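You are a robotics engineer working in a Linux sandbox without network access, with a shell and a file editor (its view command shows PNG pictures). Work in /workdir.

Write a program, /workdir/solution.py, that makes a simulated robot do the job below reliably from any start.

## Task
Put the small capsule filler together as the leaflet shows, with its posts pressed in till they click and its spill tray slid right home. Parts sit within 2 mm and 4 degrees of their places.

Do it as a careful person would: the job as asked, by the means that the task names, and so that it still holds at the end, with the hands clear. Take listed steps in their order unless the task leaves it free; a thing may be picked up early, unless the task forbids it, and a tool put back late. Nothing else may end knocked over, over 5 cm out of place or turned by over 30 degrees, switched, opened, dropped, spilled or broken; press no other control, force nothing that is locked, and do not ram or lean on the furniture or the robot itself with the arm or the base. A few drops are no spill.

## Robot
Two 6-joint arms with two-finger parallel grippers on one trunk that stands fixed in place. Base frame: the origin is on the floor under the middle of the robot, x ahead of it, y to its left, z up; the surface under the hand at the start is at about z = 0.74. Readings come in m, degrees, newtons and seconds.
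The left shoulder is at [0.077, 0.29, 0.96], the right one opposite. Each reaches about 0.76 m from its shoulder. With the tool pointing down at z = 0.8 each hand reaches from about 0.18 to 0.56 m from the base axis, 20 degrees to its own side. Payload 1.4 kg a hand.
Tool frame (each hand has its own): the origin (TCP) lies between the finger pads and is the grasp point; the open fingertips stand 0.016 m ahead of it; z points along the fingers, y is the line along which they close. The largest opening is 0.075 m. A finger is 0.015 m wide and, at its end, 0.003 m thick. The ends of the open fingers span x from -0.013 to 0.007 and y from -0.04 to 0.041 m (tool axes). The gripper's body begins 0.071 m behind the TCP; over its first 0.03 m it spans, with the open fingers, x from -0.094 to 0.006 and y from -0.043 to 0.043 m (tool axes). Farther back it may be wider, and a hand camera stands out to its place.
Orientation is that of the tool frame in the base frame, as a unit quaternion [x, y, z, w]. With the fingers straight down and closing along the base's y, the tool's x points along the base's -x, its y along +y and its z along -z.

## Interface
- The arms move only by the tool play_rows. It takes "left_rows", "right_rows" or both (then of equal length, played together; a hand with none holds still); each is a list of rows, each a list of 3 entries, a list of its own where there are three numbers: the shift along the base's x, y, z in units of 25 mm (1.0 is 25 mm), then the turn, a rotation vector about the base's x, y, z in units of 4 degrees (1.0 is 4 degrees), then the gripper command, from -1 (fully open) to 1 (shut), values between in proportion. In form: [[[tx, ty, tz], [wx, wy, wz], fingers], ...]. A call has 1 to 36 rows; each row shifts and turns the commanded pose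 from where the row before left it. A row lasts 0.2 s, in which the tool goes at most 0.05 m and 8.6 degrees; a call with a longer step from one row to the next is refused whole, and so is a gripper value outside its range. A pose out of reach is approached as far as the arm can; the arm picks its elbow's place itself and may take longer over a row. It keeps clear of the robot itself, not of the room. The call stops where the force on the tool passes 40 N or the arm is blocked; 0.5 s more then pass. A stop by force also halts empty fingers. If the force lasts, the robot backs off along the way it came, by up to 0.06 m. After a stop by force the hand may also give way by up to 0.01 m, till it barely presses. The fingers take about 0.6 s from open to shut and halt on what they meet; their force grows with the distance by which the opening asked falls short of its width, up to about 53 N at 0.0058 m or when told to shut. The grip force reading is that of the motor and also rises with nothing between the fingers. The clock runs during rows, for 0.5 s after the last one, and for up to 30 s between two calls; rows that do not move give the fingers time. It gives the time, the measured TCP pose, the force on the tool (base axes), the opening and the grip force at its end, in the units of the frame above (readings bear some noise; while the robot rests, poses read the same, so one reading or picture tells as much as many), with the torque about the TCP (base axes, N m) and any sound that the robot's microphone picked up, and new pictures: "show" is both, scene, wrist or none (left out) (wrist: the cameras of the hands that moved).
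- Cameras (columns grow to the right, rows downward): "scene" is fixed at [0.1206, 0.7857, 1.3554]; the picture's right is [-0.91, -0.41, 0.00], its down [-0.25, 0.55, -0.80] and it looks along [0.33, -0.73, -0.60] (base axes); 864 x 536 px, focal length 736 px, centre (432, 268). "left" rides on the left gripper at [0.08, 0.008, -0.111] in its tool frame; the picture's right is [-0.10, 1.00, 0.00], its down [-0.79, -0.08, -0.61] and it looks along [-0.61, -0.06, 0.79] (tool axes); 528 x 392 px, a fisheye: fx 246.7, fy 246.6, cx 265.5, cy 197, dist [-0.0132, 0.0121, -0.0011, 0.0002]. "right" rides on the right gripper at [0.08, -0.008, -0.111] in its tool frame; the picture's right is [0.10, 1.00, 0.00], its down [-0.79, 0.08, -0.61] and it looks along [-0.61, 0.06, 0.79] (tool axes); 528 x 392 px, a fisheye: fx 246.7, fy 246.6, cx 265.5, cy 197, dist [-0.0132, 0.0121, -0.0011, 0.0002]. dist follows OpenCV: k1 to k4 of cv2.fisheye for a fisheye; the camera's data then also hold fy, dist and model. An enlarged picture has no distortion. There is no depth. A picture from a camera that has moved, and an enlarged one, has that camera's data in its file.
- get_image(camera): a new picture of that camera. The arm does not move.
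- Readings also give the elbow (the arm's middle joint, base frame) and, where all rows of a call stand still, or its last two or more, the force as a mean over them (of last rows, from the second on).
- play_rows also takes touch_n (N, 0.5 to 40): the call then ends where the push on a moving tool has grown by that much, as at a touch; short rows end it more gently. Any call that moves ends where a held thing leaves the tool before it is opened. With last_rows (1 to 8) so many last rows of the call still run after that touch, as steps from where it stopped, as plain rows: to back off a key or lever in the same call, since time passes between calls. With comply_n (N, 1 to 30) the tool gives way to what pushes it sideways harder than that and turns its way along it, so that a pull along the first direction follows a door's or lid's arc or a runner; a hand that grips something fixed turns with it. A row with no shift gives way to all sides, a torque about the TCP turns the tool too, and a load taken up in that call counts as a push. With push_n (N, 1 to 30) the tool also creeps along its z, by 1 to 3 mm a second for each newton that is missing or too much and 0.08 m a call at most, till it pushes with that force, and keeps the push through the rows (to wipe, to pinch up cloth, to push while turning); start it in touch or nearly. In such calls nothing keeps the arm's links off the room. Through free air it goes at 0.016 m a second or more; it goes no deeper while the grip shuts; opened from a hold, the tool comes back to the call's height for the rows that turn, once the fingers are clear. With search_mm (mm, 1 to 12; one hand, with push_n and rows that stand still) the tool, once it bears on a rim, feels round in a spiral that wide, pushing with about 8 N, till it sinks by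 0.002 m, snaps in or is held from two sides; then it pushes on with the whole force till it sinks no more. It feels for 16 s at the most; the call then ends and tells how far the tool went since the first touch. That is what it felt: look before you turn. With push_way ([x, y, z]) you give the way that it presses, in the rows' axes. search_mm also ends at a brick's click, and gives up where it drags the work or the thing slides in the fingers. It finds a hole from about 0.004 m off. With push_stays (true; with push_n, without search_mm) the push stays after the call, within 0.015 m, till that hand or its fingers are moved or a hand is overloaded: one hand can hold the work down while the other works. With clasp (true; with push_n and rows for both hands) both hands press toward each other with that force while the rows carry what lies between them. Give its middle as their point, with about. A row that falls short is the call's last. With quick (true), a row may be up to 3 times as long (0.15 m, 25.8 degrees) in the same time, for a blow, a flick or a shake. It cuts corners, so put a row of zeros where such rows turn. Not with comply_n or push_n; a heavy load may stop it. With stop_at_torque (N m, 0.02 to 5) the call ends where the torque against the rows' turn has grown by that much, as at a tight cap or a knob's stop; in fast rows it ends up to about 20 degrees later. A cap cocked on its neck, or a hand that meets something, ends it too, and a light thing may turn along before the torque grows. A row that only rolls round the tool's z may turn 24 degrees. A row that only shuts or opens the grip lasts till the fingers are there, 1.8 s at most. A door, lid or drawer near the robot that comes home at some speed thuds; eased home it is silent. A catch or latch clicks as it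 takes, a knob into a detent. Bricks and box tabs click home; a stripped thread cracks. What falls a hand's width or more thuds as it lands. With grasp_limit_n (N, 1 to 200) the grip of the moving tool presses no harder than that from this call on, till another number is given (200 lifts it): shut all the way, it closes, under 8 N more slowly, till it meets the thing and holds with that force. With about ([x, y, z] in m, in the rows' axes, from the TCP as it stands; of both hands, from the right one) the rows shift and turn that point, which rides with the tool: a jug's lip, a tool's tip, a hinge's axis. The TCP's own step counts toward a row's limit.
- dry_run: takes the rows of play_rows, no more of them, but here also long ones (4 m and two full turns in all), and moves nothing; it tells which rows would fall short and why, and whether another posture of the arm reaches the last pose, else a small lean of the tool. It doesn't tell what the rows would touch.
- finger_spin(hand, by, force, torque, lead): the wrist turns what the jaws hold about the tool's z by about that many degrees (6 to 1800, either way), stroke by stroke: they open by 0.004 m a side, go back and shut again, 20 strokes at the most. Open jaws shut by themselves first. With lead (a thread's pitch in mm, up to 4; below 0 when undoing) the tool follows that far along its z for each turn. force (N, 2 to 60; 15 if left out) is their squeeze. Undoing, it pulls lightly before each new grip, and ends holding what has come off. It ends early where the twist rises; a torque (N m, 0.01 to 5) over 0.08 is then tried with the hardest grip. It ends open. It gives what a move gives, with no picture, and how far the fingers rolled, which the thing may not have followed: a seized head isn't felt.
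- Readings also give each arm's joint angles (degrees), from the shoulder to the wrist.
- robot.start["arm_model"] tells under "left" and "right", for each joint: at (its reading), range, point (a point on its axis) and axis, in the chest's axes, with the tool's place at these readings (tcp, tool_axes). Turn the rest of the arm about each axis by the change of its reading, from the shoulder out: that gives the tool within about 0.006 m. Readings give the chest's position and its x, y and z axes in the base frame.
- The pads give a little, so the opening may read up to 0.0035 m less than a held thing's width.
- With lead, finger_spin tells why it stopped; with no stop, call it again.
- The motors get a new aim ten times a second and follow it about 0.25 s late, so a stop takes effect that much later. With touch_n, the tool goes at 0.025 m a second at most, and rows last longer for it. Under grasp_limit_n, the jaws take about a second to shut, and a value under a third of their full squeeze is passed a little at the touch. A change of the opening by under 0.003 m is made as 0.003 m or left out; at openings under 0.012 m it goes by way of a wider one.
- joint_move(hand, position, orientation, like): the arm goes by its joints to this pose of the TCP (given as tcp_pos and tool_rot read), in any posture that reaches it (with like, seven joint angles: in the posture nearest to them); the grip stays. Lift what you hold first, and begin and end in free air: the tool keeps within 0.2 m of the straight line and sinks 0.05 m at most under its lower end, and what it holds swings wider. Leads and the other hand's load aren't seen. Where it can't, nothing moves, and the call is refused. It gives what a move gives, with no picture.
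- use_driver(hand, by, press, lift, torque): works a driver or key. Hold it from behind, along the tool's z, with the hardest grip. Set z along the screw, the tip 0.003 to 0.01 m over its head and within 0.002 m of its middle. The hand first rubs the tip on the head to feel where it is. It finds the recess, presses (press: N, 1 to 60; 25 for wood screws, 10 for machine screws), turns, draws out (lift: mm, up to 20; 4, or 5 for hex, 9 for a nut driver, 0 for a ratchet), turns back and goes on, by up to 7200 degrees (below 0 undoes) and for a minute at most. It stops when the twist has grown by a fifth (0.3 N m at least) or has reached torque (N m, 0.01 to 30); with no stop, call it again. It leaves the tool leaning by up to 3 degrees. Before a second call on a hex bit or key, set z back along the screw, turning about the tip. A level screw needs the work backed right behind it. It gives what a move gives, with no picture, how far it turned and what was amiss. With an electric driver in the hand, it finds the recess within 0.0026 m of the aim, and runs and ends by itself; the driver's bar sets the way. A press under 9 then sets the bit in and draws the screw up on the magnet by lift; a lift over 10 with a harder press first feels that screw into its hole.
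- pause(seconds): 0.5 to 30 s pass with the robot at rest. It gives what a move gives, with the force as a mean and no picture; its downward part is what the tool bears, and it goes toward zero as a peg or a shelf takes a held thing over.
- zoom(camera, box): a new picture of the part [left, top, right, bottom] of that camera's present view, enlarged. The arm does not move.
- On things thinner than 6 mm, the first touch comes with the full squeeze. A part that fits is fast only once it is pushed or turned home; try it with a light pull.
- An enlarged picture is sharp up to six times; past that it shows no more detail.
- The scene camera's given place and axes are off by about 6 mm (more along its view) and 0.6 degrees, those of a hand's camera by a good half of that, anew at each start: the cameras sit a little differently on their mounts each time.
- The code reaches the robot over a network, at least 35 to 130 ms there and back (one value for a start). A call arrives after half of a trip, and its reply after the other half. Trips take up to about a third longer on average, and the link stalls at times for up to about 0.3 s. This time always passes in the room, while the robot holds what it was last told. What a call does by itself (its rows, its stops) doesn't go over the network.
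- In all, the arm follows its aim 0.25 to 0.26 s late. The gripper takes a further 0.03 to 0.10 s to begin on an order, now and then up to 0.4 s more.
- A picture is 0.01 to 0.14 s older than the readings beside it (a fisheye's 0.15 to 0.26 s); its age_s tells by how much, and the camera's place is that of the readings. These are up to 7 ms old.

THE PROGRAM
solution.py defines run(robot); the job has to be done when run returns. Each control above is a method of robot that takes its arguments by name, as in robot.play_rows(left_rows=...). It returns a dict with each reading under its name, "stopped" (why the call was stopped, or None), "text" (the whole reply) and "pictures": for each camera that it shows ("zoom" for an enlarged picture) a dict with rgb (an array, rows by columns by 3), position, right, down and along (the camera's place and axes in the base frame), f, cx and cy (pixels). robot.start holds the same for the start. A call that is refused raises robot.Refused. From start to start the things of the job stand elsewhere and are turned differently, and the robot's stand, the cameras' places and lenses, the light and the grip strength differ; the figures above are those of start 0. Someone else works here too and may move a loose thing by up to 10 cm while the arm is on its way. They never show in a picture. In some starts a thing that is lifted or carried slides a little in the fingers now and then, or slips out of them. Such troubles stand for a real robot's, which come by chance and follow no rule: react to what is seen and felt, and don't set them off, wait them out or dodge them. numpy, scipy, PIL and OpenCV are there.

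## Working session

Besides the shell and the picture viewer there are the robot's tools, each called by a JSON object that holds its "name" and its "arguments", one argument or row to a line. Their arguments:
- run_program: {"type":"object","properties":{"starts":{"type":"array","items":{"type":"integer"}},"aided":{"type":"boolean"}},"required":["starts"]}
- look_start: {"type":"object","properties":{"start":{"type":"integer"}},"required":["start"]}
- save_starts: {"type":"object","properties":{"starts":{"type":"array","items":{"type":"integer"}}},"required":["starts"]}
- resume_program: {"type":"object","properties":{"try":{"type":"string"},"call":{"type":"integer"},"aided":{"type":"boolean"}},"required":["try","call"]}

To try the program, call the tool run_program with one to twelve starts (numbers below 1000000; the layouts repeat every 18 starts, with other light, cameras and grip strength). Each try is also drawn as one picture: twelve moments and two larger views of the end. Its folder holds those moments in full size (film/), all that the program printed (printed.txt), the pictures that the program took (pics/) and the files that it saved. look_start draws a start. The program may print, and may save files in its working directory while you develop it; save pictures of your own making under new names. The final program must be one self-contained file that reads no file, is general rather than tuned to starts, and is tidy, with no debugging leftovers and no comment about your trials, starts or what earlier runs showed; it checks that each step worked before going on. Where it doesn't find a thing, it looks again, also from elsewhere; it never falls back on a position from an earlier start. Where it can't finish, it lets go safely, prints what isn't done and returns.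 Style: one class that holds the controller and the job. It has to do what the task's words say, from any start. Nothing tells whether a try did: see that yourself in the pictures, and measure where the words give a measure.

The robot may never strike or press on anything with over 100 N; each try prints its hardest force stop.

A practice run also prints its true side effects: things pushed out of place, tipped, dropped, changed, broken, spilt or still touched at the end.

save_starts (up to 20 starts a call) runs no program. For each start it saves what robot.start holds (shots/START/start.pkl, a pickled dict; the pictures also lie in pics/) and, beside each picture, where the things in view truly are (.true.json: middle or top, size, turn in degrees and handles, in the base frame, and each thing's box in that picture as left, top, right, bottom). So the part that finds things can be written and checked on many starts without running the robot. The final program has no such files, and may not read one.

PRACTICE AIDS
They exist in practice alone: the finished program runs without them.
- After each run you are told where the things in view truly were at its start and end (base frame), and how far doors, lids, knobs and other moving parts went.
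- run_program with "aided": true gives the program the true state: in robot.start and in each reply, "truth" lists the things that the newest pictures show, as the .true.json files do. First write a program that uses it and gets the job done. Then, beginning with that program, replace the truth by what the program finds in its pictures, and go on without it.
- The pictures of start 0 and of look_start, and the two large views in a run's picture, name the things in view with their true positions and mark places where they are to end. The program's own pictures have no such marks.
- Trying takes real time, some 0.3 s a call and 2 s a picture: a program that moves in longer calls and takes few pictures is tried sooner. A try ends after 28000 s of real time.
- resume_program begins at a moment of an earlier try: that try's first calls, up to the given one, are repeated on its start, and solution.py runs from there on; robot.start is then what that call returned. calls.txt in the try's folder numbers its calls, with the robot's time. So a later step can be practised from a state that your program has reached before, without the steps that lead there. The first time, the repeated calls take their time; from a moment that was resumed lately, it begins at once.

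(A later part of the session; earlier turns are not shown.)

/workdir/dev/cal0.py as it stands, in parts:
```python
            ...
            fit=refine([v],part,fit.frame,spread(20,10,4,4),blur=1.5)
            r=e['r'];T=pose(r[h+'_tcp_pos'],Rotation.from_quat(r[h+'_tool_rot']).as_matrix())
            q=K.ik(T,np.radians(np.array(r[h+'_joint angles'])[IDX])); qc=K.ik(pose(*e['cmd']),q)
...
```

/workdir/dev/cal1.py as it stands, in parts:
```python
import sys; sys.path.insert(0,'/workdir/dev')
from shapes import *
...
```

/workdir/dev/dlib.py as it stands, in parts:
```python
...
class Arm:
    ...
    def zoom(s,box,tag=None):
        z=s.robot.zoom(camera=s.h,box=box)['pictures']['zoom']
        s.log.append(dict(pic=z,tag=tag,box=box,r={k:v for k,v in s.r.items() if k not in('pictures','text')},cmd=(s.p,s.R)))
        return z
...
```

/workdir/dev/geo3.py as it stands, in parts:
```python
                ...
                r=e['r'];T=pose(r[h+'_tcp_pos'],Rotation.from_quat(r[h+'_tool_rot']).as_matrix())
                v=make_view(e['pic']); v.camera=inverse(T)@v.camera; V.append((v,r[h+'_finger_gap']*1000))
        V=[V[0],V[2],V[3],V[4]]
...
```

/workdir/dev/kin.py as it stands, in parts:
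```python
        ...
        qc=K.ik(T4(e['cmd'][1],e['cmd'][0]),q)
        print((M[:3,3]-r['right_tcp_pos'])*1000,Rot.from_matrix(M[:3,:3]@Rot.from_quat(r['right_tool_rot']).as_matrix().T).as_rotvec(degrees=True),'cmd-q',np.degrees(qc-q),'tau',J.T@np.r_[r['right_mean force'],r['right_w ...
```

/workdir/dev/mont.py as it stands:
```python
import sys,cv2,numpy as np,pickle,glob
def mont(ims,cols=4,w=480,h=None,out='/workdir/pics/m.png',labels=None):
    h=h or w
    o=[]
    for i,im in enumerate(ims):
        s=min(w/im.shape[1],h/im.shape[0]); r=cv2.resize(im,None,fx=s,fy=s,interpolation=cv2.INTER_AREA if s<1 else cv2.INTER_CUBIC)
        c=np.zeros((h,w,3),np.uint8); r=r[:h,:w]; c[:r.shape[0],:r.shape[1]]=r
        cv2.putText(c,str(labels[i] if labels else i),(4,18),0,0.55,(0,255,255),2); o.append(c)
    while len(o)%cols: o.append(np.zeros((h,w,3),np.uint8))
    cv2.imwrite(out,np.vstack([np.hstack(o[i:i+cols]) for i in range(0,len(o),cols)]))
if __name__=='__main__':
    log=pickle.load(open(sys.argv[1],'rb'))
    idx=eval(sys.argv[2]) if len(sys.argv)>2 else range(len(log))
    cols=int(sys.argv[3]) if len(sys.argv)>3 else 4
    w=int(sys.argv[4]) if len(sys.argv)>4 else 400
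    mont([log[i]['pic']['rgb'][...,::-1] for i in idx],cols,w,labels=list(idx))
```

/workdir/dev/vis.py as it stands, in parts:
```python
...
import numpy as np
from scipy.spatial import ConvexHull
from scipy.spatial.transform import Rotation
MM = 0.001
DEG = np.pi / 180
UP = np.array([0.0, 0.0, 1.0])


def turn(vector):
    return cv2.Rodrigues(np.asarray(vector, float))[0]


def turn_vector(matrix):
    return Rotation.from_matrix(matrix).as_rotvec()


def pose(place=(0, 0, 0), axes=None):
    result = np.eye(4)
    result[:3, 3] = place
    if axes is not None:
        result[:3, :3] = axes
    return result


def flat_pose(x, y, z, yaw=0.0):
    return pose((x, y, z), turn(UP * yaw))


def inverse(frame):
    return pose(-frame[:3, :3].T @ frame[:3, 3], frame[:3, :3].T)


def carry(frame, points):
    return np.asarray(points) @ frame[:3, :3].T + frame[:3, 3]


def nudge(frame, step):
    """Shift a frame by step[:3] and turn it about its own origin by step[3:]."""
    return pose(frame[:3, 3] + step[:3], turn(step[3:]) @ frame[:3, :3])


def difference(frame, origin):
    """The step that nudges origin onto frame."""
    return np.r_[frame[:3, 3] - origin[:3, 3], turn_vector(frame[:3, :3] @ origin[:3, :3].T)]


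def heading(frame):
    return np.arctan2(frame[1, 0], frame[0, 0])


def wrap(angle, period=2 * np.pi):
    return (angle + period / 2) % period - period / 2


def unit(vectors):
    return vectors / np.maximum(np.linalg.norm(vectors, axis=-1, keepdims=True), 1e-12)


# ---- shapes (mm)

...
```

```bash
cd /workdir; python3 - <<'E'
s=open('dev/vis.py').read()
head=s[:s.index('# ---- shapes (mm)')]
head=head.replace('''def turn(vector):''','''# ---- frames

def turn(vector):''')
rest='''# ---- shapes: edges as rows of point and direction, convex solids, upright rods (given in mm)

def line(a, b, step=2.5):
    a, b = np.array(a, float), np.array(b, float)
    count = max(1, round(np.linalg.norm(b - a) / step))
    return np.c_[a + (np.arange(count)[:, None] + 0.5) / count * (b - a), np.tile(unit(b - a), (count, 1))]


def path(corners, step=2.5):
    return np.vstack([line(a, b, step) for a, b in zip(corners, corners[1:])])


def ring(x, y, z, radius, count=16, arc=(0, 360)):
    angle = (arc[0] + (np.arange(count) + 0.5) / count * (arc[1] - arc[0])) * DEG
    c, s = np.cos(angle), np.sin(angle)
    return np.c_[x + radius * c, y + radius * s, z + 0 * c, -s, c, 0 * c]


def outline(half_x, half_y, z, radius=0.0, y=0.0, step=2.5):
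    a, b = half_x - radius, half_y - radius
    edges = [line((-a, y + s * half_y, z), (a, y + s * half_y, z), step) for s in (1, -1)]
    edges += [line((s * half_x, y - b, z), (s * half_x, y + b, z), step) for s in (1, -1)]
    if radius > 2:
        for k, (sx, sy) in enumerate(((1, 1), (-1, 1), (-1, -1), (1, -1))):
            edges.append(ring(sx * a, y + sy * b, z, radius, 3, (90 * k, 90 * k + 90)))
    return np.vstack(edges)


def mirrored(edges):
    return np.vstack([edges, edges * [-1, 1, 1, -1, 1, 1]])


def hull(points):
    convex = ConvexHull(np.array(points, float) * MM)
    return Record(corners=convex.points[convex.vertices], planes=np.unique(convex.equations.round(7), axis=0))


def block(xs, ys, zs):
    return hull([(x, y, z) for x in xs for y in ys for z in zs])


def prism(edges, z0, z1):
    return hull([(x, y, z) for x, y in edges[:, :2] for z in (z0, z1)])


def cylinder(radius, z0, z1):
    return prism(ring(0, 0, 0, radius, 20), z0, z1)


def shape(edges, solids=(), rods=(), colour=None, spots=((0, 0, 0),)):
    """A rod is (x, y, z0, z1, radius). The spots are places on the top that show the colour."""
    return Record(edges=np.vstack(edges) * SCALE, solids=list(solids), rods=np.reshape(rods, (-1, 5)).astype(float),
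                  colour=colour, spots=np.array(spots, float)[:, :3] * MM)


def joined(whole, part, place):
    """The shape of a whole with a part set on it at a place (mm)."""
    x, y, z = place
    shift = np.array(place) * MM
    solids = [Record(corners=solid.corners + shift, planes=solid.planes - np.outer(solid.planes[:, :3] @ shift, (0, 0, 0, 1)))
              for solid in part.solids]
    return Record(edges=np.vstack([whole.edges, part.edges + np.r_[shift, 0, 0, 0]]), solids=whole.solids + solids,
                  rods=np.vstack([whole.rods, part.rods + (x, y, z, z, 0)]), colour=None, spots=whole.spots)


def edges_seen(part, frame, view):
    """The edges of a part that it does not hide from the view itself, in the part's own frame."""
    eye = carry(inverse(frame), view.camera[:3, 3])
    edges = [part.edges]
    for x, y, z0, z1, radius in part.rods:
        offset = eye[:2] / MM - (x, y)
        opening = np.arccos(min(1.0, radius / np.linalg.norm(offset)))
        for angle in np.arctan2(offset[1], offset[0]) + np.array([opening, -opening]):
            px, py = x + radius * np.cos(angle), y + radius * np.sin(angle)
            edges.append(line((px, py, z0), (px, py, z1), 1.5) * SCALE)
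    edges = np.vstack(edges)
    for solid in part.solids:
        at_edge = edges[:, :3] @ solid.planes[:, :3].T + solid.planes[:, 3] + 0.1 * MM
        slope = (eye - edges[:, :3]) @ solid.planes[:, :3].T
        cut = -at_edge / np.where(np.abs(slope) < 1e-12, 1e-12, slope)
        edges = edges[np.where(slope < 0, cut, 0).max(1).clip(0) >= np.where(slope >= 0, cut, 1).min(1)]
    return edges


# ---- pictures

def camera_frame(picture):
    axes = np.array([picture["right"], picture["down"], picture["along"]]).T
    return pose(picture["position"], Rotation.from_matrix(axes).as_matrix())


def make_view(picture, camera):
    rgb = picture["rgb"]
    tone = cv2.GaussianBlur(np.log(rgb.astype(np.float32) + 25), (0, 0), 0.9)
    grain = float(np.median(np.linalg.norm(tone[:, 2:] - tone[:, :-2], axis=2)))
    clear = np.zeros(rgb.shape[:2], np.uint8)
    clear[3:-3, 3:-3] = 1
    return Record(rgb=rgb, tone=tone, floor=3 * max(grain, 0.004) + 0.02, f=picture["f"], camera=camera, clear=clear,
                  centre=np.array([picture["cx"], picture["cy"]]) - 0.5)


def project(view, points):
    local = carry(inverse(view.camera), points)
    return view.f * local[..., :2] / np.maximum(local[..., 2:], 1e-3) + view.centre


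def on_plane(view, pixels, z):
    flat = (np.asarray(pixels, float) - view.centre) / view.f
    way = np.concatenate([flat, np.ones_like(flat[..., :1])], -1) @ view.camera[:3, :3].T
    return view.camera[:3, 3] + way * ((z - view.camera[2, 3]) / np.minimum(way[..., 2:], -1e-3))


def is_clear(view, pixels):
    spot = np.clip(pixels + 0.5, 0, np.array(view.clear.shape[::-1]) - 1).astype(int)
    return view.clear[spot[..., 1], spot[..., 0]] > 0


def covered(view, part, frame, margin=1.2 * MM):
    """The view without what lies behind a part."""
    clear = view.clear.copy()
    width = int(2 * margin * view.f / np.linalg.norm(frame[:3, 3] - view.camera[:3, 3])) + 4
    for solid in part.solids:
        corners = cv2.convexHull(project(view, carry(frame, solid.corners)).clip(-2e4, 2e4).astype(np.int32))
        cv2.fillConvexPoly(clear, corners, 0)
        cv2.polylines(clear, [corners], True, 0, width)
    return Record(**{**vars(view), "clear": clear})


def in_picture(view, frame, edges):
    """Pixels, edge normals, and how a nudge of the frame moves each edge along its normal."""
    world = carry(frame, edges[:, :3])
    local = carry(inverse(view.camera), world)
    depth = np.maximum(local[:, 2:], 1e-3)
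    flat = local[:, :2] / depth
    way = edges[:, 3:] @ frame[:3, :3].T @ view.camera[:3, :3]
    tangent = unit(way[:, :2] - flat * way[:, 2:])
    normal = np.c_[-tangent[:, 1], tangent[:, 0]]
    pull = (np.c_[normal, -(normal * flat).sum(1)] * view.f / depth) @ view.camera[:3, :3].T
    return view.f * flat + view.centre, normal, np.c_[pull, np.cross(world - frame[:3, 3], pull)]


def edge_peaks(view, pixels, normals, span):
    """Offsets and strengths (0 to 1) of the picture's edges across each model edge."""
    offsets = np.arange(-span - 2, span + 2.1, 1.0)
    along = np.c_[normals[:, 1], -normals[:, 0]]
    profile = 0
    for slide in (-1.5, 0, 1.5):
        spots = ((pixels + slide * along)[:, None] + offsets[:, None] * normals[:, None]).astype(np.float32)
        profile = profile + cv2.remap(view.tone, spots[..., 0], spots[..., 1], cv2.INTER_LINEAR,
                                      borderMode=cv2.BORDER_REPLICATE) / 3
    slope = np.linalg.norm(profile[:, 2:] - profile[:, :-2], axis=2)
    before, middle, after = slope[:, :-2], slope[:, 1:-1], slope[:, 2:]
    places = offsets[2:-2] + 0.5 * ((before - after) / np.minimum(before - 2 * middle + after, -1e-9)).clip(-1, 1)
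    strength = middle ** 2 / (middle ** 2 + view.floor ** 2) * (middle / (middle + 0.1) + 1) / 2
    return places, strength * ((middle >= before) & (middle > after))


def spread(shift, lift, tilt, yaw):
    """A covariance from deviations in mm and degrees."""
    return np.diag(np.square(np.array([shift, shift, lift, tilt, tilt, yaw]) * UNITS))


def refine(sights, frame, prior, blur=2.0, about=None):
    """Fit a frame to (view, shape) pairs. prior is its covariance about `about`, blur the first tolerance in mm.

    The result holds the frame, the share of edges found, their count and the fit's information matrix."""
    about = frame if about is None else about
    prior_weight = np.linalg.inv(prior)
    seen = [(view, edges_seen(part, frame, view)) for view, part in sights]
    result = Record(frame=frame, score=0.0, count=0, info=np.zeros((6, 6)))
    for width in (blur, 0.7 * blur, 0.45 * blur, 0.3 * blur, 0.2, 0.15):
        data = []
        for view, edges in seen:
            pixels, normals, jacobian = in_picture(view, frame, edges)
            keep = is_clear(view, pixels)
            if keep.sum() >= 10:
                sigma = max(0.7, max(width, 0.15) * MM * np.median(np.linalg.norm(jacobian[keep, :3], axis=1)))
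                data.append((jacobian[keep], sigma) + edge_peaks(view, pixels[keep], normals[keep], int(3 * sigma + 2)))
        if not data:
            return Record(frame=frame, score=0.0, count=0, info=np.zeros((6, 6)))
        step, offset = np.zeros(6), difference(frame, about)
        for _ in range(4):
            info, gradient, found, count = np.zeros((6, 6)), np.zeros(6), 0.0, 0
            for jacobian, sigma, places, strength in data:
                belief = strength * np.exp(-0.5 * ((places - (jacobian @ step)[:, None]) / sigma) ** 2)
                total = belief.sum(1)
                weight = total / (total + 0.15) / (2 * sigma) ** 2
                info += jacobian.T @ (jacobian * weight[:, None])
                gradient += jacobian.T @ (weight * (belief * places).sum(1) / (total + 1e-12))
                found += belief.max(1).sum()
                count += len(total)
            step = np.linalg.solve(info + prior_weight, gradient - prior_weight @ offset)
        frame = nudge(frame, step)
        result = Record(frame=frame, score=found / count, count=count, info=info)
    return result


def edge_layers(view, corner, cell, size):
    """How near each cell of a level grid lies to an edge of the picture, for eight directions."""
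    dx, dy = (cv2.Sobel(view.tone, cv2.CV_32F, *order) / 4 for order in ((1, 0), (0, 1)))
    xx, yy, xy = (cv2.GaussianBlur((a * b) @ np.ones(3, np.float32), (0, 0), 0.7) for a, b in ((dx, dx), (dy, dy), (dx, dy)))
    angle = 0.5 * np.arctan2(2 * xy, xx - yy)
    power = np.hypot(xx - yy, 2 * xy)
    columns, rows = np.meshgrid(*(np.arange(n, dtype=np.float32) for n in power.shape[::-1]))
    sides = [cv2.remap(power, columns + s * np.cos(angle), rows + s * np.sin(angle), cv2.INTER_LINEAR) for s in (1, -1)]
    crest = (power >= np.maximum(*sides)) & (power > 0.2 * view.floor ** 2) & (view.clear > 0)
    pixels = np.c_[columns[crest], rows[crest]]
    here = on_plane(view, pixels, corner[2])
    way = on_plane(view, pixels + np.c_[-np.sin(angle[crest]), np.cos(angle[crest])], corner[2]) - here
    weight = power[crest] / (power[crest] + view.floor ** 2) * np.linalg.norm(way, axis=1) / cell
    cells = np.round((here - corner)[:, :2] / cell).astype(int)
    keep = ((cells >= 0) & (cells < size)).all(1)
    index, weight, angle = cells[keep] @ (size, 1), weight[keep], np.arctan2(way[keep, 1], way[keep, 0])
    layers = []
    for k in range(8):
        layer = np.bincount(index, weight * np.cos(angle - k * np.pi / 8) ** 16, size * size).reshape(size, size)
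        layer = np.minimum(cv2.GaussianBlur(layer.astype(np.float32), (0, 0), 1.0) * 2.5, 1)
        layers.append(layer - cv2.blur(layer, (11, 11)))
    return layers


def colour_layer(view, corner, cell, size, colour):
    """Which cells of a level grid show a colour."""
    pixels = project(view, corner + cell * np.moveaxis(np.mgrid[:size, :size, :1][..., 0], 0, -1)).astype(np.float32)
    rgb = cv2.remap(cv2.blur(view.rgb, (3, 3)), pixels[..., 0], pixels[..., 1], cv2.INTER_LINEAR, borderMode=cv2.BORDER_REPLICATE)
    hue, saturation, value = cv2.split(cv2.cvtColor(rgb.astype(np.float32) + 2, cv2.COLOR_RGB2HSV))
    if colour in HUES:
        middle, width = HUES[colour]
        match = (np.abs(wrap(hue - middle, 360)) < width) & (saturation > 0.3)
    elif colour == "black":
        match = (value < 0.65 * np.percentile(view.rgb.max(2), 70)) & (saturation < 0.55)
    elif colour == "white":
        pale = value * (1 - saturation)
        match = (pale > 1.12 * cv2.morphologyEx(pale, cv2.MORPH_OPEN, np.ones((int(0.024 / cell),) * 2))) & (saturation < 0.35)
    else:
        match = saturation < 0.35
    return (match & is_clear(view, pixels)).astype(np.float32)


def search(view, part, frame, reach, yaws, prior, cell=1.5, tries=3):
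    """Fits of a part, best first, from level shifts within reach (mm) at each of the yaws (degrees)."""
    height = np.median(carry(frame, part.spots)[:, 2])
    middle = on_plane(view, project(view, np.r_[frame[:2, 3], height]), height)
    patterns = []
    for yaw in yaws:
        turned = nudge(frame, np.r_[0, 0, 0, UP * yaw * DEG])
        edges = edges_seen(part, turned, view)
        edges = edges[::len(edges) // 200 + 1]
        here, ahead, spots = (on_plane(view, project(view, carry(turned, points)), height) - middle
                              for points in (edges[:, :3], edges[:, :3] + MM * edges[:, 3:], part.spots))
        layer = np.round(np.arctan2(*(ahead - here)[:, 1::-1].T) / (np.pi / 8)).astype(int) % 8
        patterns.append((turned, layer, *(np.round(points[:, :2] / (cell * MM)).astype(int) for points in (here, spots))))
    steps = int(reach / cell)
    border = min(400, max(np.abs(np.vstack(pattern[2:])).max() for pattern in patterns) + 8)
    grid = (middle - np.array([1, 1, 0]) * (steps + border) * cell * MM, cell * MM, 2 * (steps + border) + 1)
    layers = edge_layers(view, *grid)
    tints = colour_layer(view, *grid, part.colour) if part.colour else np.ones_like(layers[0])
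    guesses, span = [], 2 * steps + 1
    for turned, layer, cells, spots in patterns:
        cells, spots = (np.clip(points + border, 0, 2 * border) for points in (cells, spots))
        tint = sum(tints[i:i + span, j:j + span] for i, j in spots) / len(spots)
        scores = sum(layers[k][i:i + span, j:j + span] for k, (i, j) in zip(layer, cells)) / len(layer) * np.minimum(0.1 + 1.5 * tint, 1)
        for _ in range(tries):
            i, j = np.unravel_index(scores.argmax(), scores.shape)
            guesses.append((scores[i, j], tint[i, j], nudge(turned, np.array([i - steps, j - steps, 0, 0, 0, 0]) * cell * MM)))
            scores[max(0, i - 2):i + 3, max(0, j - 2):j + 3] = -1
    fits = []
    for _, tint, guess in sorted(guesses, key=lambda guess: -guess[0])[:tries]:
        fit = refine([(view, part)], guess, prior, cell)
        whole = len(edges_seen(part, fit.frame, view))
        fit.score *= min(0.4 + 1.5 * tint, 1) * min(1, fit.count / (0.4 * whole))
        fits.append(fit)
    return sorted(fits, key=lambda fit: -fit.score)
'''
head=head.replace('''UP = np.array([0.0, 0.0, 1.0])
''','''UP = np.array([0.0, 0.0, 1.0])
UNITS = np.array([MM, MM, MM, DEG, DEG, DEG])
SCALE = np.array([MM, MM, MM, 1, 1, 1])
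HUES = {"red": (0, 14), "orange": (23, 12), "yellow": (46, 13), "blue": (215, 25)}
''')
open('dev/vis.py','w').write(head+rest)
E
cat > dev/shapes.py <<'E'
from vis import *

# ---- the parts (mm, origin at the middle of the underside)

POST_PLACES = [(x, y) for x in (62, -62) for y in (-16, 16)]
BASE_TOP, PIN, COLLAR, POST_LENGTH, SPACER_LENGTH = 15.8, 10, 2, 67, 18
FINGERTIP = 13.2


def lattice(xs, ys, z):
    return [(x, y, z) for x in xs for y in ys]


def base_shape():
    lip = [(47.7, -23.9, 22), (54.15, -23.9, 22), (54.15, 30.9, 22), (47.7, 30.9, 22), (47.7, -23.9, 22)]
    edges = [outline(75.6, 39.8, z, 6.2) for z in (1.5, 15.5)]
    edges += [ring(x, y, BASE_TOP, 5, 20) for x, y in POST_PLACES]
    edges += [mirrored(path(lip)), mirrored(line((54.15, -23.9, BASE_TOP), (54.15, 30.9, BASE_TOP)))]
    edges += [line((-47.5, y, z), (47.5, y, z)) for y in (28.65, 30.9) for z in (BASE_TOP, 19.5)]
    solids = [prism(outline(75.6, 39.8, 0, 6.2), 1.5, 15.5), block((-47.5, 47.5), (28.65, 30.9), (15, 19.5))]
    for side in (1, -1):
        solids += [block((side * x, side * 54.15), (-23.9, 30.9), (z, 22)) for x, z in ((47.7, 19.5), (51, 15))]
    return shape(edges, solids, colour="grey", spots=lattice((-70, -35, 0, 35, 70), (-34, 0, 34), BASE_TOP))


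def spill_shape():
    edges = [outline(45.9, 28, 7.5), outline(43.5, 25.6, 7.5), outline(43.5, 25.6, 2.7),
             line((-45.9, 28, 0), (45.9, 28, 0)), mirrored(line((11, -28, 0), (45.9, -28, 0))),
             mirrored(line((45.9, -28, 2.5), (45.9, 28, 2.5)))]
    for z in (0, 2.5):
        edges += [mirrored(path([(45.9, -28, z), (50, -28, z), (50, 24, z), (47, 28, z)])),
                  mirrored(line((11, -28, z), (11, -41.5, z)))]
    edges += [outline(10.75, 5.85, z, 1, -48, 1.5) for z in (0.7, 17.3)]
    edges += [mirrored(line((10.75, y, 2.6), (10.75, y, 17), 1.5)) for y in (-42.15, -53.85)]
    solids = [hull([(side * x, y, z) for side in (1, -1) for x, y in ((50, -28), (50, 24), (47, 28)) for z in (0, 2.5)]),
              block((-11, 11), (-42, -27), (0, 2.5)), block((-10.75, 10.75), (-53.85, -42.15), (0.7, 17.3))]
    for side in (1, -1):
        solids += [block((-45.9, 45.9), (side * 25.6, side * 28), (1, 7.5)), block((side * 43.5, side * 45.9), (-28, 28), (1, 7.5))]
    return shape(edges, solids, colour="orange", spots=lattice((-35, 0, 35), (-18, 18), 5) + lattice((-6, 6), (-35, -42, -49), 5))


def plate_shape(thickness, colour):
    edges = [outline(73, 26.85, z, 5.2) for z in (0.6, thickness - 0.3)]
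    edges += [ring(x, y, thickness - 0.6, 4.42, 16) for x, y in POST_PLACES]
    edges += [ring(12 * i - 42, 12 * j, thickness - 0.6, 3.78, 8) for i in range(8) for j in (-1, 0, 1)]
    spots = lattice((-45, -15, 15, 45), (-21, 21), thickness) + lattice((-62, 62), (0,), thickness)
    return shape(edges, [prism(outline(73, 26.85, 0, 5.2), 0.6, thickness - 0.3)], colour=colour, spots=spots)


def tamper_shape():
    edges = [outline(49, 18.8, z, step=2) for z in (12.4, 16.6)] + [outline(30, 6, 34, 2, step=4)]
    solids = [block((-49, 49), (-18.8, 18.8), (12.4, 16.6)), block((-30, 30), (-6, 6), (16, 34))]
    return shape(edges, solids, colour="black", spots=lattice((-42, -15, 15, 42), (-13, 0, 13), 16.6))


def spacer_shape():
    edges = [ring(0, 0, z, radius, 24) for z in (0, SPACER_LENGTH) for radius in (7, 4.4)]
    return shape(edges, [cylinder(7, 0, SPACER_LENGTH)], [(0, 0, 0, SPACER_LENGTH, 7)], "white", ring(0, 0, SPACER_LENGTH, 5.7, 8))


def post_shape():
    shoulder, neck = PIN + COLLAR, POST_LENGTH - 4
    edges = [ring(0, 0, z, 6, 24) for z in (PIN, shoulder)] + [ring(0, 0, POST_LENGTH, 2.3, 12), ring(0, 0, 0.8, 4, 16)]
    solids = [cylinder(4, shoulder, neck), cylinder(6, PIN, shoulder), cylinder(4, 0.8, PIN)]
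    return shape(edges, solids, [(0, 0, shoulder, neck, 4), (0, 0, 0.8, PIN, 4)], spots=ring(0, 0, shoulder, 5, 8))


def socket_shape():
    return shape([ring(0, 0, z, 10, 24) for z in (0, PIN)], [cylinder(10, 0, PIN)], [(0, 0, 0, PIN, 10)], spots=[(0, 0, PIN)])


def tray_shape(colour):
    edges = [outline(135, 140, 0, 10, step=6), outline(135, 140, 8, 10, step=6), outline(132, 137, 8, 8, step=6)]
    spots = lattice((-120, 120), (-100, -50, 0, 50, 100), 8) + lattice((-60, 0, 60), (-125, 125), 8)
    return shape(edges, [block((-132, 132), (-137, 137), (0, 6))], colour=colour, spots=spots)


def finger_shape(gap):
    """Both fingers and the gripper's body in the tool's frame, at an opening in mm."""
    levels = [(FINGERTIP, 7, -5.3, 0, 2.7), (FINGERTIP - 27, 6.7, -29, 0.65, 7.6), (FINGERTIP - 66, 6, -80, 3.3, 24.1)]
    edges, solids = [], [block((-94, 9), (-65, 65), (-100, FINGERTIP - 66))]
    for side in (1, -1):
        tip, knee, root = ([(x, side * (gap / 2 + y), z) for x, y in ((front, inner), (front, outer), (back, outer), (back, inner))]
                           for z, front, back, inner, outer in levels)
        edges += [path([tip[1], knee[1], root[1]], 1.5), line(tip[3], knee[3], 1.5), line(tip[0], tip[1], 0.6), line(tip[0], tip[3], 1.5)]
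        solids += [hull(tip + knee), hull(knee + root)]
    return shape(edges, solids, spots=[(7, 0, FINGERTIP)])
E
```

```text
(no output)
```

```bash
cd /workdir; python3 - <<'E'
s=open('dev/vis.py').read()
s=s.replace("    return Rotation.from_matrix(matrix).as_rotvec()\n","    return cv2.Rodrigues(np.ascontiguousarray(matrix))[0].ravel()\n")
open('dev/vis.py','w').write(s)
E
cat > dev/arms.py <<'E'
from shapes import *

# ---- the arms

JOINTS = [0, 1, 3, 4, 5, 6]
STIFFNESS = np.array([80, 80, 80, 10, 10, 10])
FRICTION = np.array([0.27, 0.75, 0.4, 0.35, 0.4, 0.38]) * DEG
WIDEST = 75


def pointing(yaw, lean=0.0, tip=0.0):
    """Tool axes: fingers down, heading by yaw, leaning ahead and to the side (degrees)."""
    return Rotation.from_euler("ZYX", [yaw, -lean, tip], degrees=True).as_matrix() @ np.diag([-1.0, 1, -1])


def read_pose(reply, side):
    return pose(reply[side + "_tcp_pos"], Rotation.from_quat(reply[side + "_tool_rot"]).as_matrix())


def make_arm(start, side):
    model, chest = start["arm_model"][side], np.array(start["chest position"])
    home = pose(model["tcp"] + chest, Rotation.from_matrix(np.transpose(model["tool_axes"])).as_matrix())
    lens = {key: value for key, value in start["pictures"][side].items() if key != "rgb"}
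    mount = inverse(read_pose(start, side)) @ camera_frame(lens)
    return Record(side=side, home=home, zero=np.array(model["at"])[JOINTS] * DEG, limits=np.array(model["range"])[JOINTS].T * DEG,
                  points=np.array(model["point"])[JOINTS] + chest, axes=unit(np.array(model["axis"])[JOINTS]),
                  lens=lens, given_mount=mount, mount=mount, offsets=np.zeros(6), bias=np.zeros(6), friction=FRICTION.copy(),
                  aim=read_pose(start, side), opening=WIDEST, held=None, sightings=[], parked=False)


def forward(arm, joints):
    """The tool's frame and its Jacobian."""
    rotation, shift, axes, points = np.eye(3), np.zeros(3), np.empty((6, 3)), np.empty((6, 3))
    for k, angle in enumerate(joints - arm.zero):
        axes[k], points[k] = rotation @ arm.axes[k], rotation @ arm.points[k] + shift
        rotation = rotation @ turn(arm.axes[k] * angle)
        shift = points[k] - rotation @ arm.points[k]
    tool = pose(shift, rotation) @ arm.home
    return tool, np.vstack([np.cross(axes, tool[:3, 3] - points).T, axes.T])


def bearing(arm, place):
    x, y = np.asarray(place)[:2] - arm.points[0, :2]
    return np.arctan2(y, x)


def solve(arm, tool, joints=None):
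    """Joint angles that put the tool at a frame, and by how much (m) they miss it."""
    if joints is None:
        azimuth, sense = bearing(arm, carry(tool, (-0.044, 0, -0.16))), np.sign(arm.axes[0, 2])
        roll = wrap(np.arctan2(-tool[0, 1], tool[1, 1]) - azimuth)
        joints = np.array([sense * azimuth, 0.5, 1.7, 0.8, np.pi / 2, -sense * roll])
    for _ in range(16):
        frame, jacobian = forward(arm, joints)
        error = difference(tool, frame)
        if np.abs(error).max() < 3e-5:
            break
        step = np.linalg.solve(jacobian.T @ jacobian + 2e-5 * np.eye(6), jacobian.T @ error)
        joints = joints + step * min(1, 0.5 / np.abs(step).max())
        joints[2] = max(joints[2], 20 * DEG)
    return joints, np.abs(error * (1, 1, 1, 0.2, 0.2, 0.2)).max()


def strain(arm, tool):
    """0 for an easy pose, growing toward the ends of the arm's reach, infinite beyond them."""
    wrist = carry(tool, (-0.044, 0, -0.2)) - arm.points[0]
    if not 0.15 < np.hypot(*wrist[:2]) < 0.56 or np.hypot(*(carry(tool, arm.mount[:3, 3]) - arm.points[0])[:2]) < 0.11:
        return np.inf
    joints, miss = solve(arm, tool)
    joints = joints - arm.offsets
    room = min((joints - arm.limits[0]).min(), (arm.limits[1] - joints).min(), joints[2] - 24 * DEG) / DEG
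    if miss > 0.5 * MM or room < 4:
        return np.inf
    return max(0, 1 - room / 18) * 2 + max(0, 1 - joints[2] / (75 * DEG)) * 2


def adjust(arm):
    """Fit the joint offsets and the camera's mount to the sightings of the fingers and of things that lie level."""
    marks = {sighting.mark: sighting.frame for sighting in arm.sightings if sighting.mark}

    def errors(x):
        mount = nudge(arm.given_mount, x[6:12] * UNITS)
        moves = dict(zip(marks, x[12:].reshape(-1, 3)))
        rows = [x[:12] / (1, 1, 1, 2.5, 1.5, 2.5, 3.5, 3.5, 3.5, 0.4, 0.4, 0.4), x[12:] / 30]
        for sighting in arm.sightings:
            if sighting.mark:
                camera = forward(arm, sighting.joints + x[:6] * DEG)[0] @ mount
                dx, dy, yaw = moves[sighting.mark]
                place = nudge(marks[sighting.mark], np.array([dx, dy, 0, 0, 0, yaw]) * UNITS)
            else:
                camera, place = mount, np.eye(4)
            rows.append(sighting.weight @ (difference(camera @ sighting.seen, place) / UNITS))
        return np.concatenate(rows)

    start = np.r_[arm.offsets / DEG, difference(arm.mount, arm.given_mount) / UNITS, np.zeros(3 * len(marks))]
    x = least_squares(errors, start, lambda x: approx_fprime(x, errors, 0.02), loss="soft_l1", f_scale=2.5, max_nfev=8).x
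    arm.offsets, arm.mount = x[:6] * DEG, nudge(arm.given_mount, x[6:12] * UNITS)
E
sed -i 's/^from scipy.spatial import ConvexHull/from scipy.optimize import approx_fprime, least_squares\nfrom scipy.spatial import ConvexHull/' dev/vis.py
cat > dev/job.py <<'E'
from arms import *

TABLE = 0.74
TRAY_FLOOR = TABLE + 4 * MM


class Trouble(Exception):
    pass


class Job:
    def __init__(self, robot):
        self.robot = robot
        self.left, self.right = self.arms = [make_arm(robot.start, side) for side in ("left", "right")]
        self.shapes = {"base": base_shape(), "spill tray": spill_shape(), "post": post_shape(), "spacer": spacer_shape(),
                       "blue plate": plate_shape(9, "blue"), "yellow plate": plate_shape(9, "yellow"),
                       "red plate": plate_shape(12, "red"), "tamper": tamper_shape(),
                       "post tray": tray_shape("blue"), "plate tray": tray_shape("grey"),
                       "racked post": joined(socket_shape(), post_shape(), (0, 0, 0))}
        self.read(robot.start)

    # ---- moving

    def read(self, reply):
        self.reply = reply
        for arm in self.arms:
            angles = np.array(reply[arm.side + "_joint angles"])[JOINTS] * DEG
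            exact = solve(arm, read_pose(reply, arm.side), angles)[0]
            arm.joints = angles + np.clip(exact - angles, -0.06 * DEG, 0.06 * DEG)
            arm.gap = reply[arm.side + "_finger_gap"] / MM

    def tool(self, arm):
        return forward(arm, arm.joints + arm.offsets)[0]

    def play(self, arm, aims, hold=1):
        """Send joint aims as rows."""
        fingers, rows = float(np.clip(1 - 2 * arm.opening / WIDEST, -1, 1)), []
        for joints in aims:
            frame = forward(arm, joints)[0]
            step = difference(frame, arm.aim)
            count = int(max(np.linalg.norm(step[:3]) / 0.048, np.linalg.norm(step[3:]) / (8.3 * DEG))) + 1
            rows += [[(step[:3] / count / 0.025).tolist(), (step[3:] / count / (4 * DEG)).tolist(), fingers]] * count
            arm.aim = frame
        rows += [[[0, 0, 0], [0, 0, 0], fingers]] * hold
        for first in range(0, len(rows), 36):
            self.read(self.robot.play_rows(**{arm.side + "_rows": rows[first:first + 36]}))
            short = [key for key in self.reply if "out of reach" in key]
            if self.reply["stopped"] or short:
                arm.aim = forward(arm, arm.joints)[0]
                raise Trouble(f"the {arm.side} arm stopped: {self.reply['stopped'] or self.reply[short[0]]}")

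    def route(self, arm, targets, pace):
        """Joint readings, one for each row, along straight lines through the targets."""
        joints, route = arm.joints + arm.offsets, []
        for target in targets:
            start = forward(arm, joints)[0]
            end, miss = solve(arm, target)
            if miss > 3 * MM:
                raise Trouble(f"a place is out of the {arm.side} arm's reach")
            length = np.linalg.norm(target[:3, 3] - start[:3, 3])
            count = int(1.4 * max(length / (pace * MM), np.abs(end - joints).max() / (min(8, 0.4 * pace) * DEG))) + 1
            for share in (1 - np.cos(np.arange(1, count + 1) / count * np.pi)) / 2:
                between = joints + share * (end - joints)
                frame = pose(start[:3, 3] + share * (target[:3, 3] - start[:3, 3]), forward(arm, between)[0][:3, :3])
                exact, miss = solve(arm, frame, between)
                route.append(np.clip((exact if miss < MM else between) - arm.offsets, arm.limits[0] + 2 * DEG, arm.limits[1] - 2 * DEG))
            joints = end
        return route

    def follow(self, arm, route, force=(0, 0, 0), hold=1):
        """Lead the joints along a route, ahead by what their friction and the wanted force take."""
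        force = np.array(force, float) + (UP * arm.held.weight if arm.held else 0)
        last, sense, aims = arm.joints.copy(), np.zeros(6), []
        for joints in route:
            moving = np.abs(joints - last) > 0.1 * DEG
            sense[moving], last[moving] = np.sign(joints - last)[moving], joints[moving]
            aims.append(joints + arm.bias + sense * arm.friction + forward(arm, joints)[1][:3].T @ force / STIFFNESS)
        self.play(arm, aims, hold)
        return sense

    def move(self, arm, *targets, pace=30):
        """A move through free air, from which the arm learns its friction and sag."""
        arm.parked = False
        start, route = arm.joints, self.route(arm, targets, pace)
        sense = self.follow(arm, route, hold=2)
        lag = np.clip(route[-1] - arm.joints, -DEG, DEG) * (np.abs(route[-1] - start) > DEG)
        arm.bias += 0.15 * lag
        arm.friction = np.clip(arm.friction + 0.1 * lag * sense, 0.3 * FRICTION, 3 * FRICTION)

    def trim(self, arm, point, goal, within=0.5):
        """Bring a point of the tool over a goal by small turns of the wrist."""
        for attempt in range(8):
            tool, jacobian = forward(arm, arm.joints + arm.offsets)
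            error = (goal - carry(tool, point))[:2]
            self.trace("trim", attempt, error / MM)
            if np.linalg.norm(error) < (within + 0.05 * attempt) * MM:
                return
            swing = (jacobian[:3] + np.cross(jacobian[3:].T, tool[:3, :3] @ point).T)[:2, 3:5]
            step = np.r_[0, 0, 0, np.linalg.solve(swing, error), 0]
            step[np.abs(step) < 0.07 * DEG] = 0
            back = np.where(np.abs(step) < 0.3 * DEG, -0.4 * DEG * np.sign(step), 0)
            self.follow(arm, [arm.joints + back] * 2 + [arm.joints + (back + step) / 2, arm.joints + step])

    def open(self, arm, opening):
        arm.opening = opening
        self.play(arm, [], hold=4)

    def park(self, *arms):
        for arm in arms:
            if not arm.parked:
                tool = self.tool(arm)
                place = arm.points[0, :2] + (0.22, 0.06 * np.sign(arm.points[0, 1]))
                self.move(arm, nudge(tool, np.r_[UP * max(0, 0.86 - tool[2, 3]), 0, 0, 0]),
                          pose((*place, 0.97), pointing(bearing(arm, place) / DEG)))
                arm.parked = True

    # ---- looking

    def look(self, arm, centre, radius):
        """An enlarged view round a place, with the fingers left out."""
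        tool = self.tool(arm)
        x, y, z = carry(inverse(tool @ arm.mount), centre)
        lens, angle = arm.lens, np.arctan2(np.hypot(x, y), z)
        middle = np.array([lens["cx"], lens["cy"]]) + lens["f"] * angle * unit(np.array([x, y]))
        half = max(20, lens["f"] * np.arctan(radius * MM / np.linalg.norm((x, y, z))))
        box = np.clip(np.r_[middle - half, middle + half], (0, 0, 40, 40), (488, 352, 528, 392))
        picture = self.robot.zoom(camera=arm.side, box=[int(value) for value in box])["pictures"]["zoom"]
        bare = make_view(picture, tool @ arm.mount)
        view = covered(bare, finger_shape(arm.gap), tool)
        view.bare = bare
        return view

    def view_pose(self, arm, centre, height, roll=0, lean=0):
        """A pose, at most this high (mm) and as near to the wish as the arm allows, whose camera shows a place."""
        options = []
        for more_lean in (0, 10, 20, 30, 40):
            for scale in (1, 0.8, 0.6):
                for less_roll in (1, 0.5):
                    tool = pose((0, 0, 0), pointing(bearing(arm, centre) / DEG + roll * less_roll, lean + more_lean))
                    sight = tool[:3, :3] @ (-np.sin(14 * DEG), 0, np.cos(14 * DEG))
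                    camera = tool[:3, :3] @ arm.mount[:3, 3]
                    lift = max(height * scale, min(height, 100)) * MM
                    tool[:3, 3] = centre + sight * (lift + camera[2]) / sight[2] - camera
                    outward = tool[:2, 3] - arm.points[0, :2]
                    tool[:2, 3] += unit(outward) * max(0, 0.21 - np.linalg.norm(outward))
                    options.append((more_lean / 10 + 6 * (1 - scale) + 3 * (1 - less_roll), tool))
        for _, tool in sorted(options, key=lambda option: option[0]):
            if strain(arm, tool) < 2.5:
                return tool
        raise Trouble(f"the {arm.side} camera can't be brought over a place")

    def sweep(self, arm, name, centre, reach, yaws, cell=2.5, tries=4, size=None):
        """Look from high up for a thing within reach (mm) of a place."""
        part = self.shapes[name]
        size = size or np.linalg.norm(part.edges[:, :2], axis=1).max() / MM
        self.travel(arm, self.view_pose(arm, centre, 255))
        view = self.look(arm, centre, min(reach + size, 280))
        fits = search(view, part, pose(centre), reach, yaws, self.doubt(arm), cell, tries)
        self.trace("fits", name, view, part, fits)
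        return fits

    def doubt(self, arm):
        return spread(8, 2, 0.7, 4) if len(arm.sightings) > 3 else spread(10, 8, 3, 4)

    def travel(self, arm, target):
        self.park(*(other for other in self.arms if other is not arm))
        self.move(arm, target)

    def sight(self, arm, fit, view, mark=None):
        covariance = np.linalg.inv(fit.info * np.outer(UNITS, UNITS) + 1e-4 * np.eye(6))
        covariance += np.diag(np.square((0.7, 0.7, 0.7, 0.3, 0.3, 0.2) if mark else (0.1, 0.1, 0.1, 0.4, 0.4, 0.4)))
        arm.sightings.append(Record(mark=mark, joints=arm.joints, seen=inverse(view.camera) @ fit.frame,
                                    frame=flat_pose(*fit.frame[:2, 3], TABLE, heading(fit.frame)),
                                    weight=np.linalg.inv(np.linalg.cholesky(covariance))))

    def find_fingers(self, arm):
        sights = []
        for opening in (18, WIDEST):
            self.open(arm, opening)
            view = self.look(arm, carry(self.tool(arm), (5, 0, -10) * np.array(MM)), 62).bare
            view.camera = arm.mount
            sights.append((view, finger_shape(arm.gap)))
        guesses = [pose(np.array([x, y, 0]) * MM) for x in range(-12, 13, 4) for y in range(-8, 9, 4)]
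        fits = [refine(sights, guess, spread(5, 5, 0.4, 0.4), 2.5, np.eye(4)) for guess in guesses]
        fit = max(fits, key=lambda fit: fit.score)
        self.trace("fits", "fingers", *sights[0], [fit])
        if fit.score > 0.5:
            self.sight(arm, fit, sights[0][0])
            adjust(arm)

    def calibrate(self, arm, mark, views):
        """Learn where the hand truly is from views of the base."""
        for height, roll, lean in views:
            centre = carry(self.base, UP * BASE_TOP * MM)
            self.travel(arm, self.view_pose(arm, centre, height, roll, lean))
            view = self.look(arm, centre, 105)
            yaws = (-6, -3, 0, 3, 6, 174, 177, 180, 183, 186)
            fits = search(view, self.shapes["base"], self.base, 24, yaws, self.doubt(arm), 2, 6)
            self.trace("fits", "base", view, self.shapes["base"], fits)
            if fits[0].score > 0.4:
                self.sight(arm, fits[0], view, mark)
                adjust(arm)
                seen = self.tool(arm) @ arm.mount @ arm.sightings[-1].seen
                self.base = flat_pose(*seen[:2, 3], TABLE, heading(seen))

    def trace(self, *details):
        pass
E
cat > dev/debug.py <<'E'
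import sys; sys.path.insert(0,'/workdir/dev')
from job import *
import pickle,time,os,traceback
np.set_printoptions(precision=2,suppress=True,linewidth=200)
def draw(view,part,frame,im=None,col=(0,255,0)):
    if im is None:
        im=view.rgb[...,::-1].copy(); m=view.clear==0; im[m]=im[m]*0.85+np.array([38,0,20])*0.99
    e=edges_seen(part,frame,view)
    if len(e)==0: return im
    p,n,_=in_picture(view,frame,e)
    for a,b in zip(p,n):
        if np.abs(a).max()>5000: continue
        t=np.array([b[1],-b[0]])*0.8
        cv2.line(im,tuple(((a-t)*16).round().astype(int).tolist()),tuple(((a+t)*16).round().astype(int).tolist()),col,1,cv2.LINE_AA,4)
    return im
def show(F):
    return '(%.1f %.1f %.1f yaw %.1f tilt %.1f)'%(*(F[:3,3]/MM),heading(F)/DEG,np.arccos(min(1,abs(F[2,2])))/DEG)
class Spy:
    def __init__(s,robot,job): s.r=robot;s.j=job;s.start=robot.start;s.n=0;s.truth=robot.start.get('truth')
    def __getattr__(s,k):
        f=getattr(s.r,k)
        if not callable(f) or k=='Refused': return f
        def g(**a):
            r=f(**a); s.n+=1
            if r.get('truth'): s.truth=r['truth']
            extra={k:v for k,v in r.items() if not any(w in k for w in('tcp_pos','tool_rot','wrist_','finger_gap','gripper_force','joint','elbow','chest','text','time','pictures','truth','mean force')) and v}
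            if extra and k!='zoom': s.j.log('reply',extra)
            return r
        return g
class Debug(Job):
    def __init__(s,robot):
        s.f=open('log.txt','w',buffering=1); s.k=0; s.t0=time.time(); os.makedirs('dbg',exist_ok=True)
        super().__init__(Spy(robot,s))
    def log(s,*a): print('[%d %.0fs]'%(s.robot.n,time.time()-s.t0),*a,file=s.f)
    def true(s,name): return [(t['centre'],t['yaw'],t['tilt']) for t in s.robot.truth or [] if name in t['name']]
    def trace(s,what,*d):
        if what=='fits':
            name,view,part,fits=d; s.k+=1
            im=draw(view,part,fits[0].frame) if fits else view.rgb[...,::-1].copy()
            for f in fits[1:]:
                if f.score>0.5 and np.linalg.norm(f.frame[:3,3]-fits[0].frame[:3,3])>0.01: draw(view,part,f.frame,im,(0,255,255))
            cv2.putText(im,'%s %s'%(name,' '.join('%.2f'%f.score for f in fits[:4])),(60,18),0,0.55,(255,255,255),1)
            cv2.imwrite('dbg/%03d.jpg'%s.k,im,[cv2.IMWRITE_JPEG_QUALITY,92])
            if getattr(s,'keep',0): pickle.dump(dict(name=name,rgb=view.rgb,f=view.f,centre=view.centre,camera=view.camera,clear=np.packbits(view.clear),frame=fits[0].frame if fits else None),open('dbg/%03d.pkl'%s.k,'wb'))
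            s.log('#%d'%s.k,name,' '.join('%.2f'%f.score for f in fits[:5]),show(fits[0].frame) if fits else '',fits[0].count if fits else '')
        else: s.log(what,*[show(x) if getattr(x,'shape',0)==(4,4) else round(x,2) if isinstance(x,float) else x for x in d])
E
cat > dev/v.py <<'E'
import sys,glob,cv2
sys.path.insert(0,'/workdir/dev')
from mont import mont
# v.py "glob" "idx" cols w
ims=[];lab=[]
for d in sorted(glob.glob('/workdir/runs/'+sys.argv[1])):
    for i in eval(sys.argv[2]):
        im=cv2.imread('%s/dbg/%03d.jpg'%(d,i))
        if im is not None: ims.append(im);lab.append('%s:%d'%(d.split('start')[1],i) if '*' in sys.argv[1] else i)
cols=int(sys.argv[3]) if len(sys.argv)>3 else 4
mont(ims,cols,int(sys.argv[4]) if len(sys.argv)>4 else min(528,1980//cols),labels=lab)
E
cat > solution.py <<'E'
import sys; sys.path.insert(0,'/workdir/dev')
from debug import *
def run(robot):
    s=Debug(robot); s.keep=1
    s.park(*s.arms)
    for a in s.arms: s.find_fingers(a); s.log('mount',difference(a.mount,a.given_mount)/UNITS)
    tr=[]
    for a,n in zip(s.arms,('post tray','plate tray')):
        f=s.sweep(a,n,np.array([0.41,a.points[0,1]*0.93,TABLE]),150,range(-45,135,3),4)[0]; tr.append(f.frame[:3,3]); s.log(s.true(n))
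    c=(tr[0]+tr[1])/2;c[2]=TABLE
    f=s.sweep(s.left,'base',c,120,range(0,360,3),2.5,6)[0]; s.base=flat_pose(*f.frame[:2,3],TABLE,heading(f.frame)); s.log(s.true('base'))
    for a in s.arms:
        s.calibrate(a,1,[(130,0,0),(80,70,0),(80,-70,0),(70,0,20),(70,0,0)]); s.log('cal',a.offsets/DEG,difference(a.mount,a.given_mount)/UNITS,show(s.base))
    a=s.left; c=s.base[:3,3]
    for k in range(8):
        T=pose(np.r_[0.36,0.05,0.86]+np.random.uniform(-.04,.04,3),pointing(-40+np.random.uniform(-30,30),10))
        s.move(a,nudge(T,np.r_[0,0,0.03,0,0,0])); s.move(a,T,pace=15); s.log('err',difference(T,s.tool(a))/UNITS,a.bias/DEG,a.friction/DEG)
        p=np.array([0,0,0.05]); s.trim(a,p,carry(T,p)); T=nudge(s.tool(a),np.r_[0,0,-0.007,0,0,0]); s.follow(a,s.route(a,[T],3)); s.log('down',(carry(T,p)-carry(s.tool(a),p))/MM)
E
```

```text
(no output)
```

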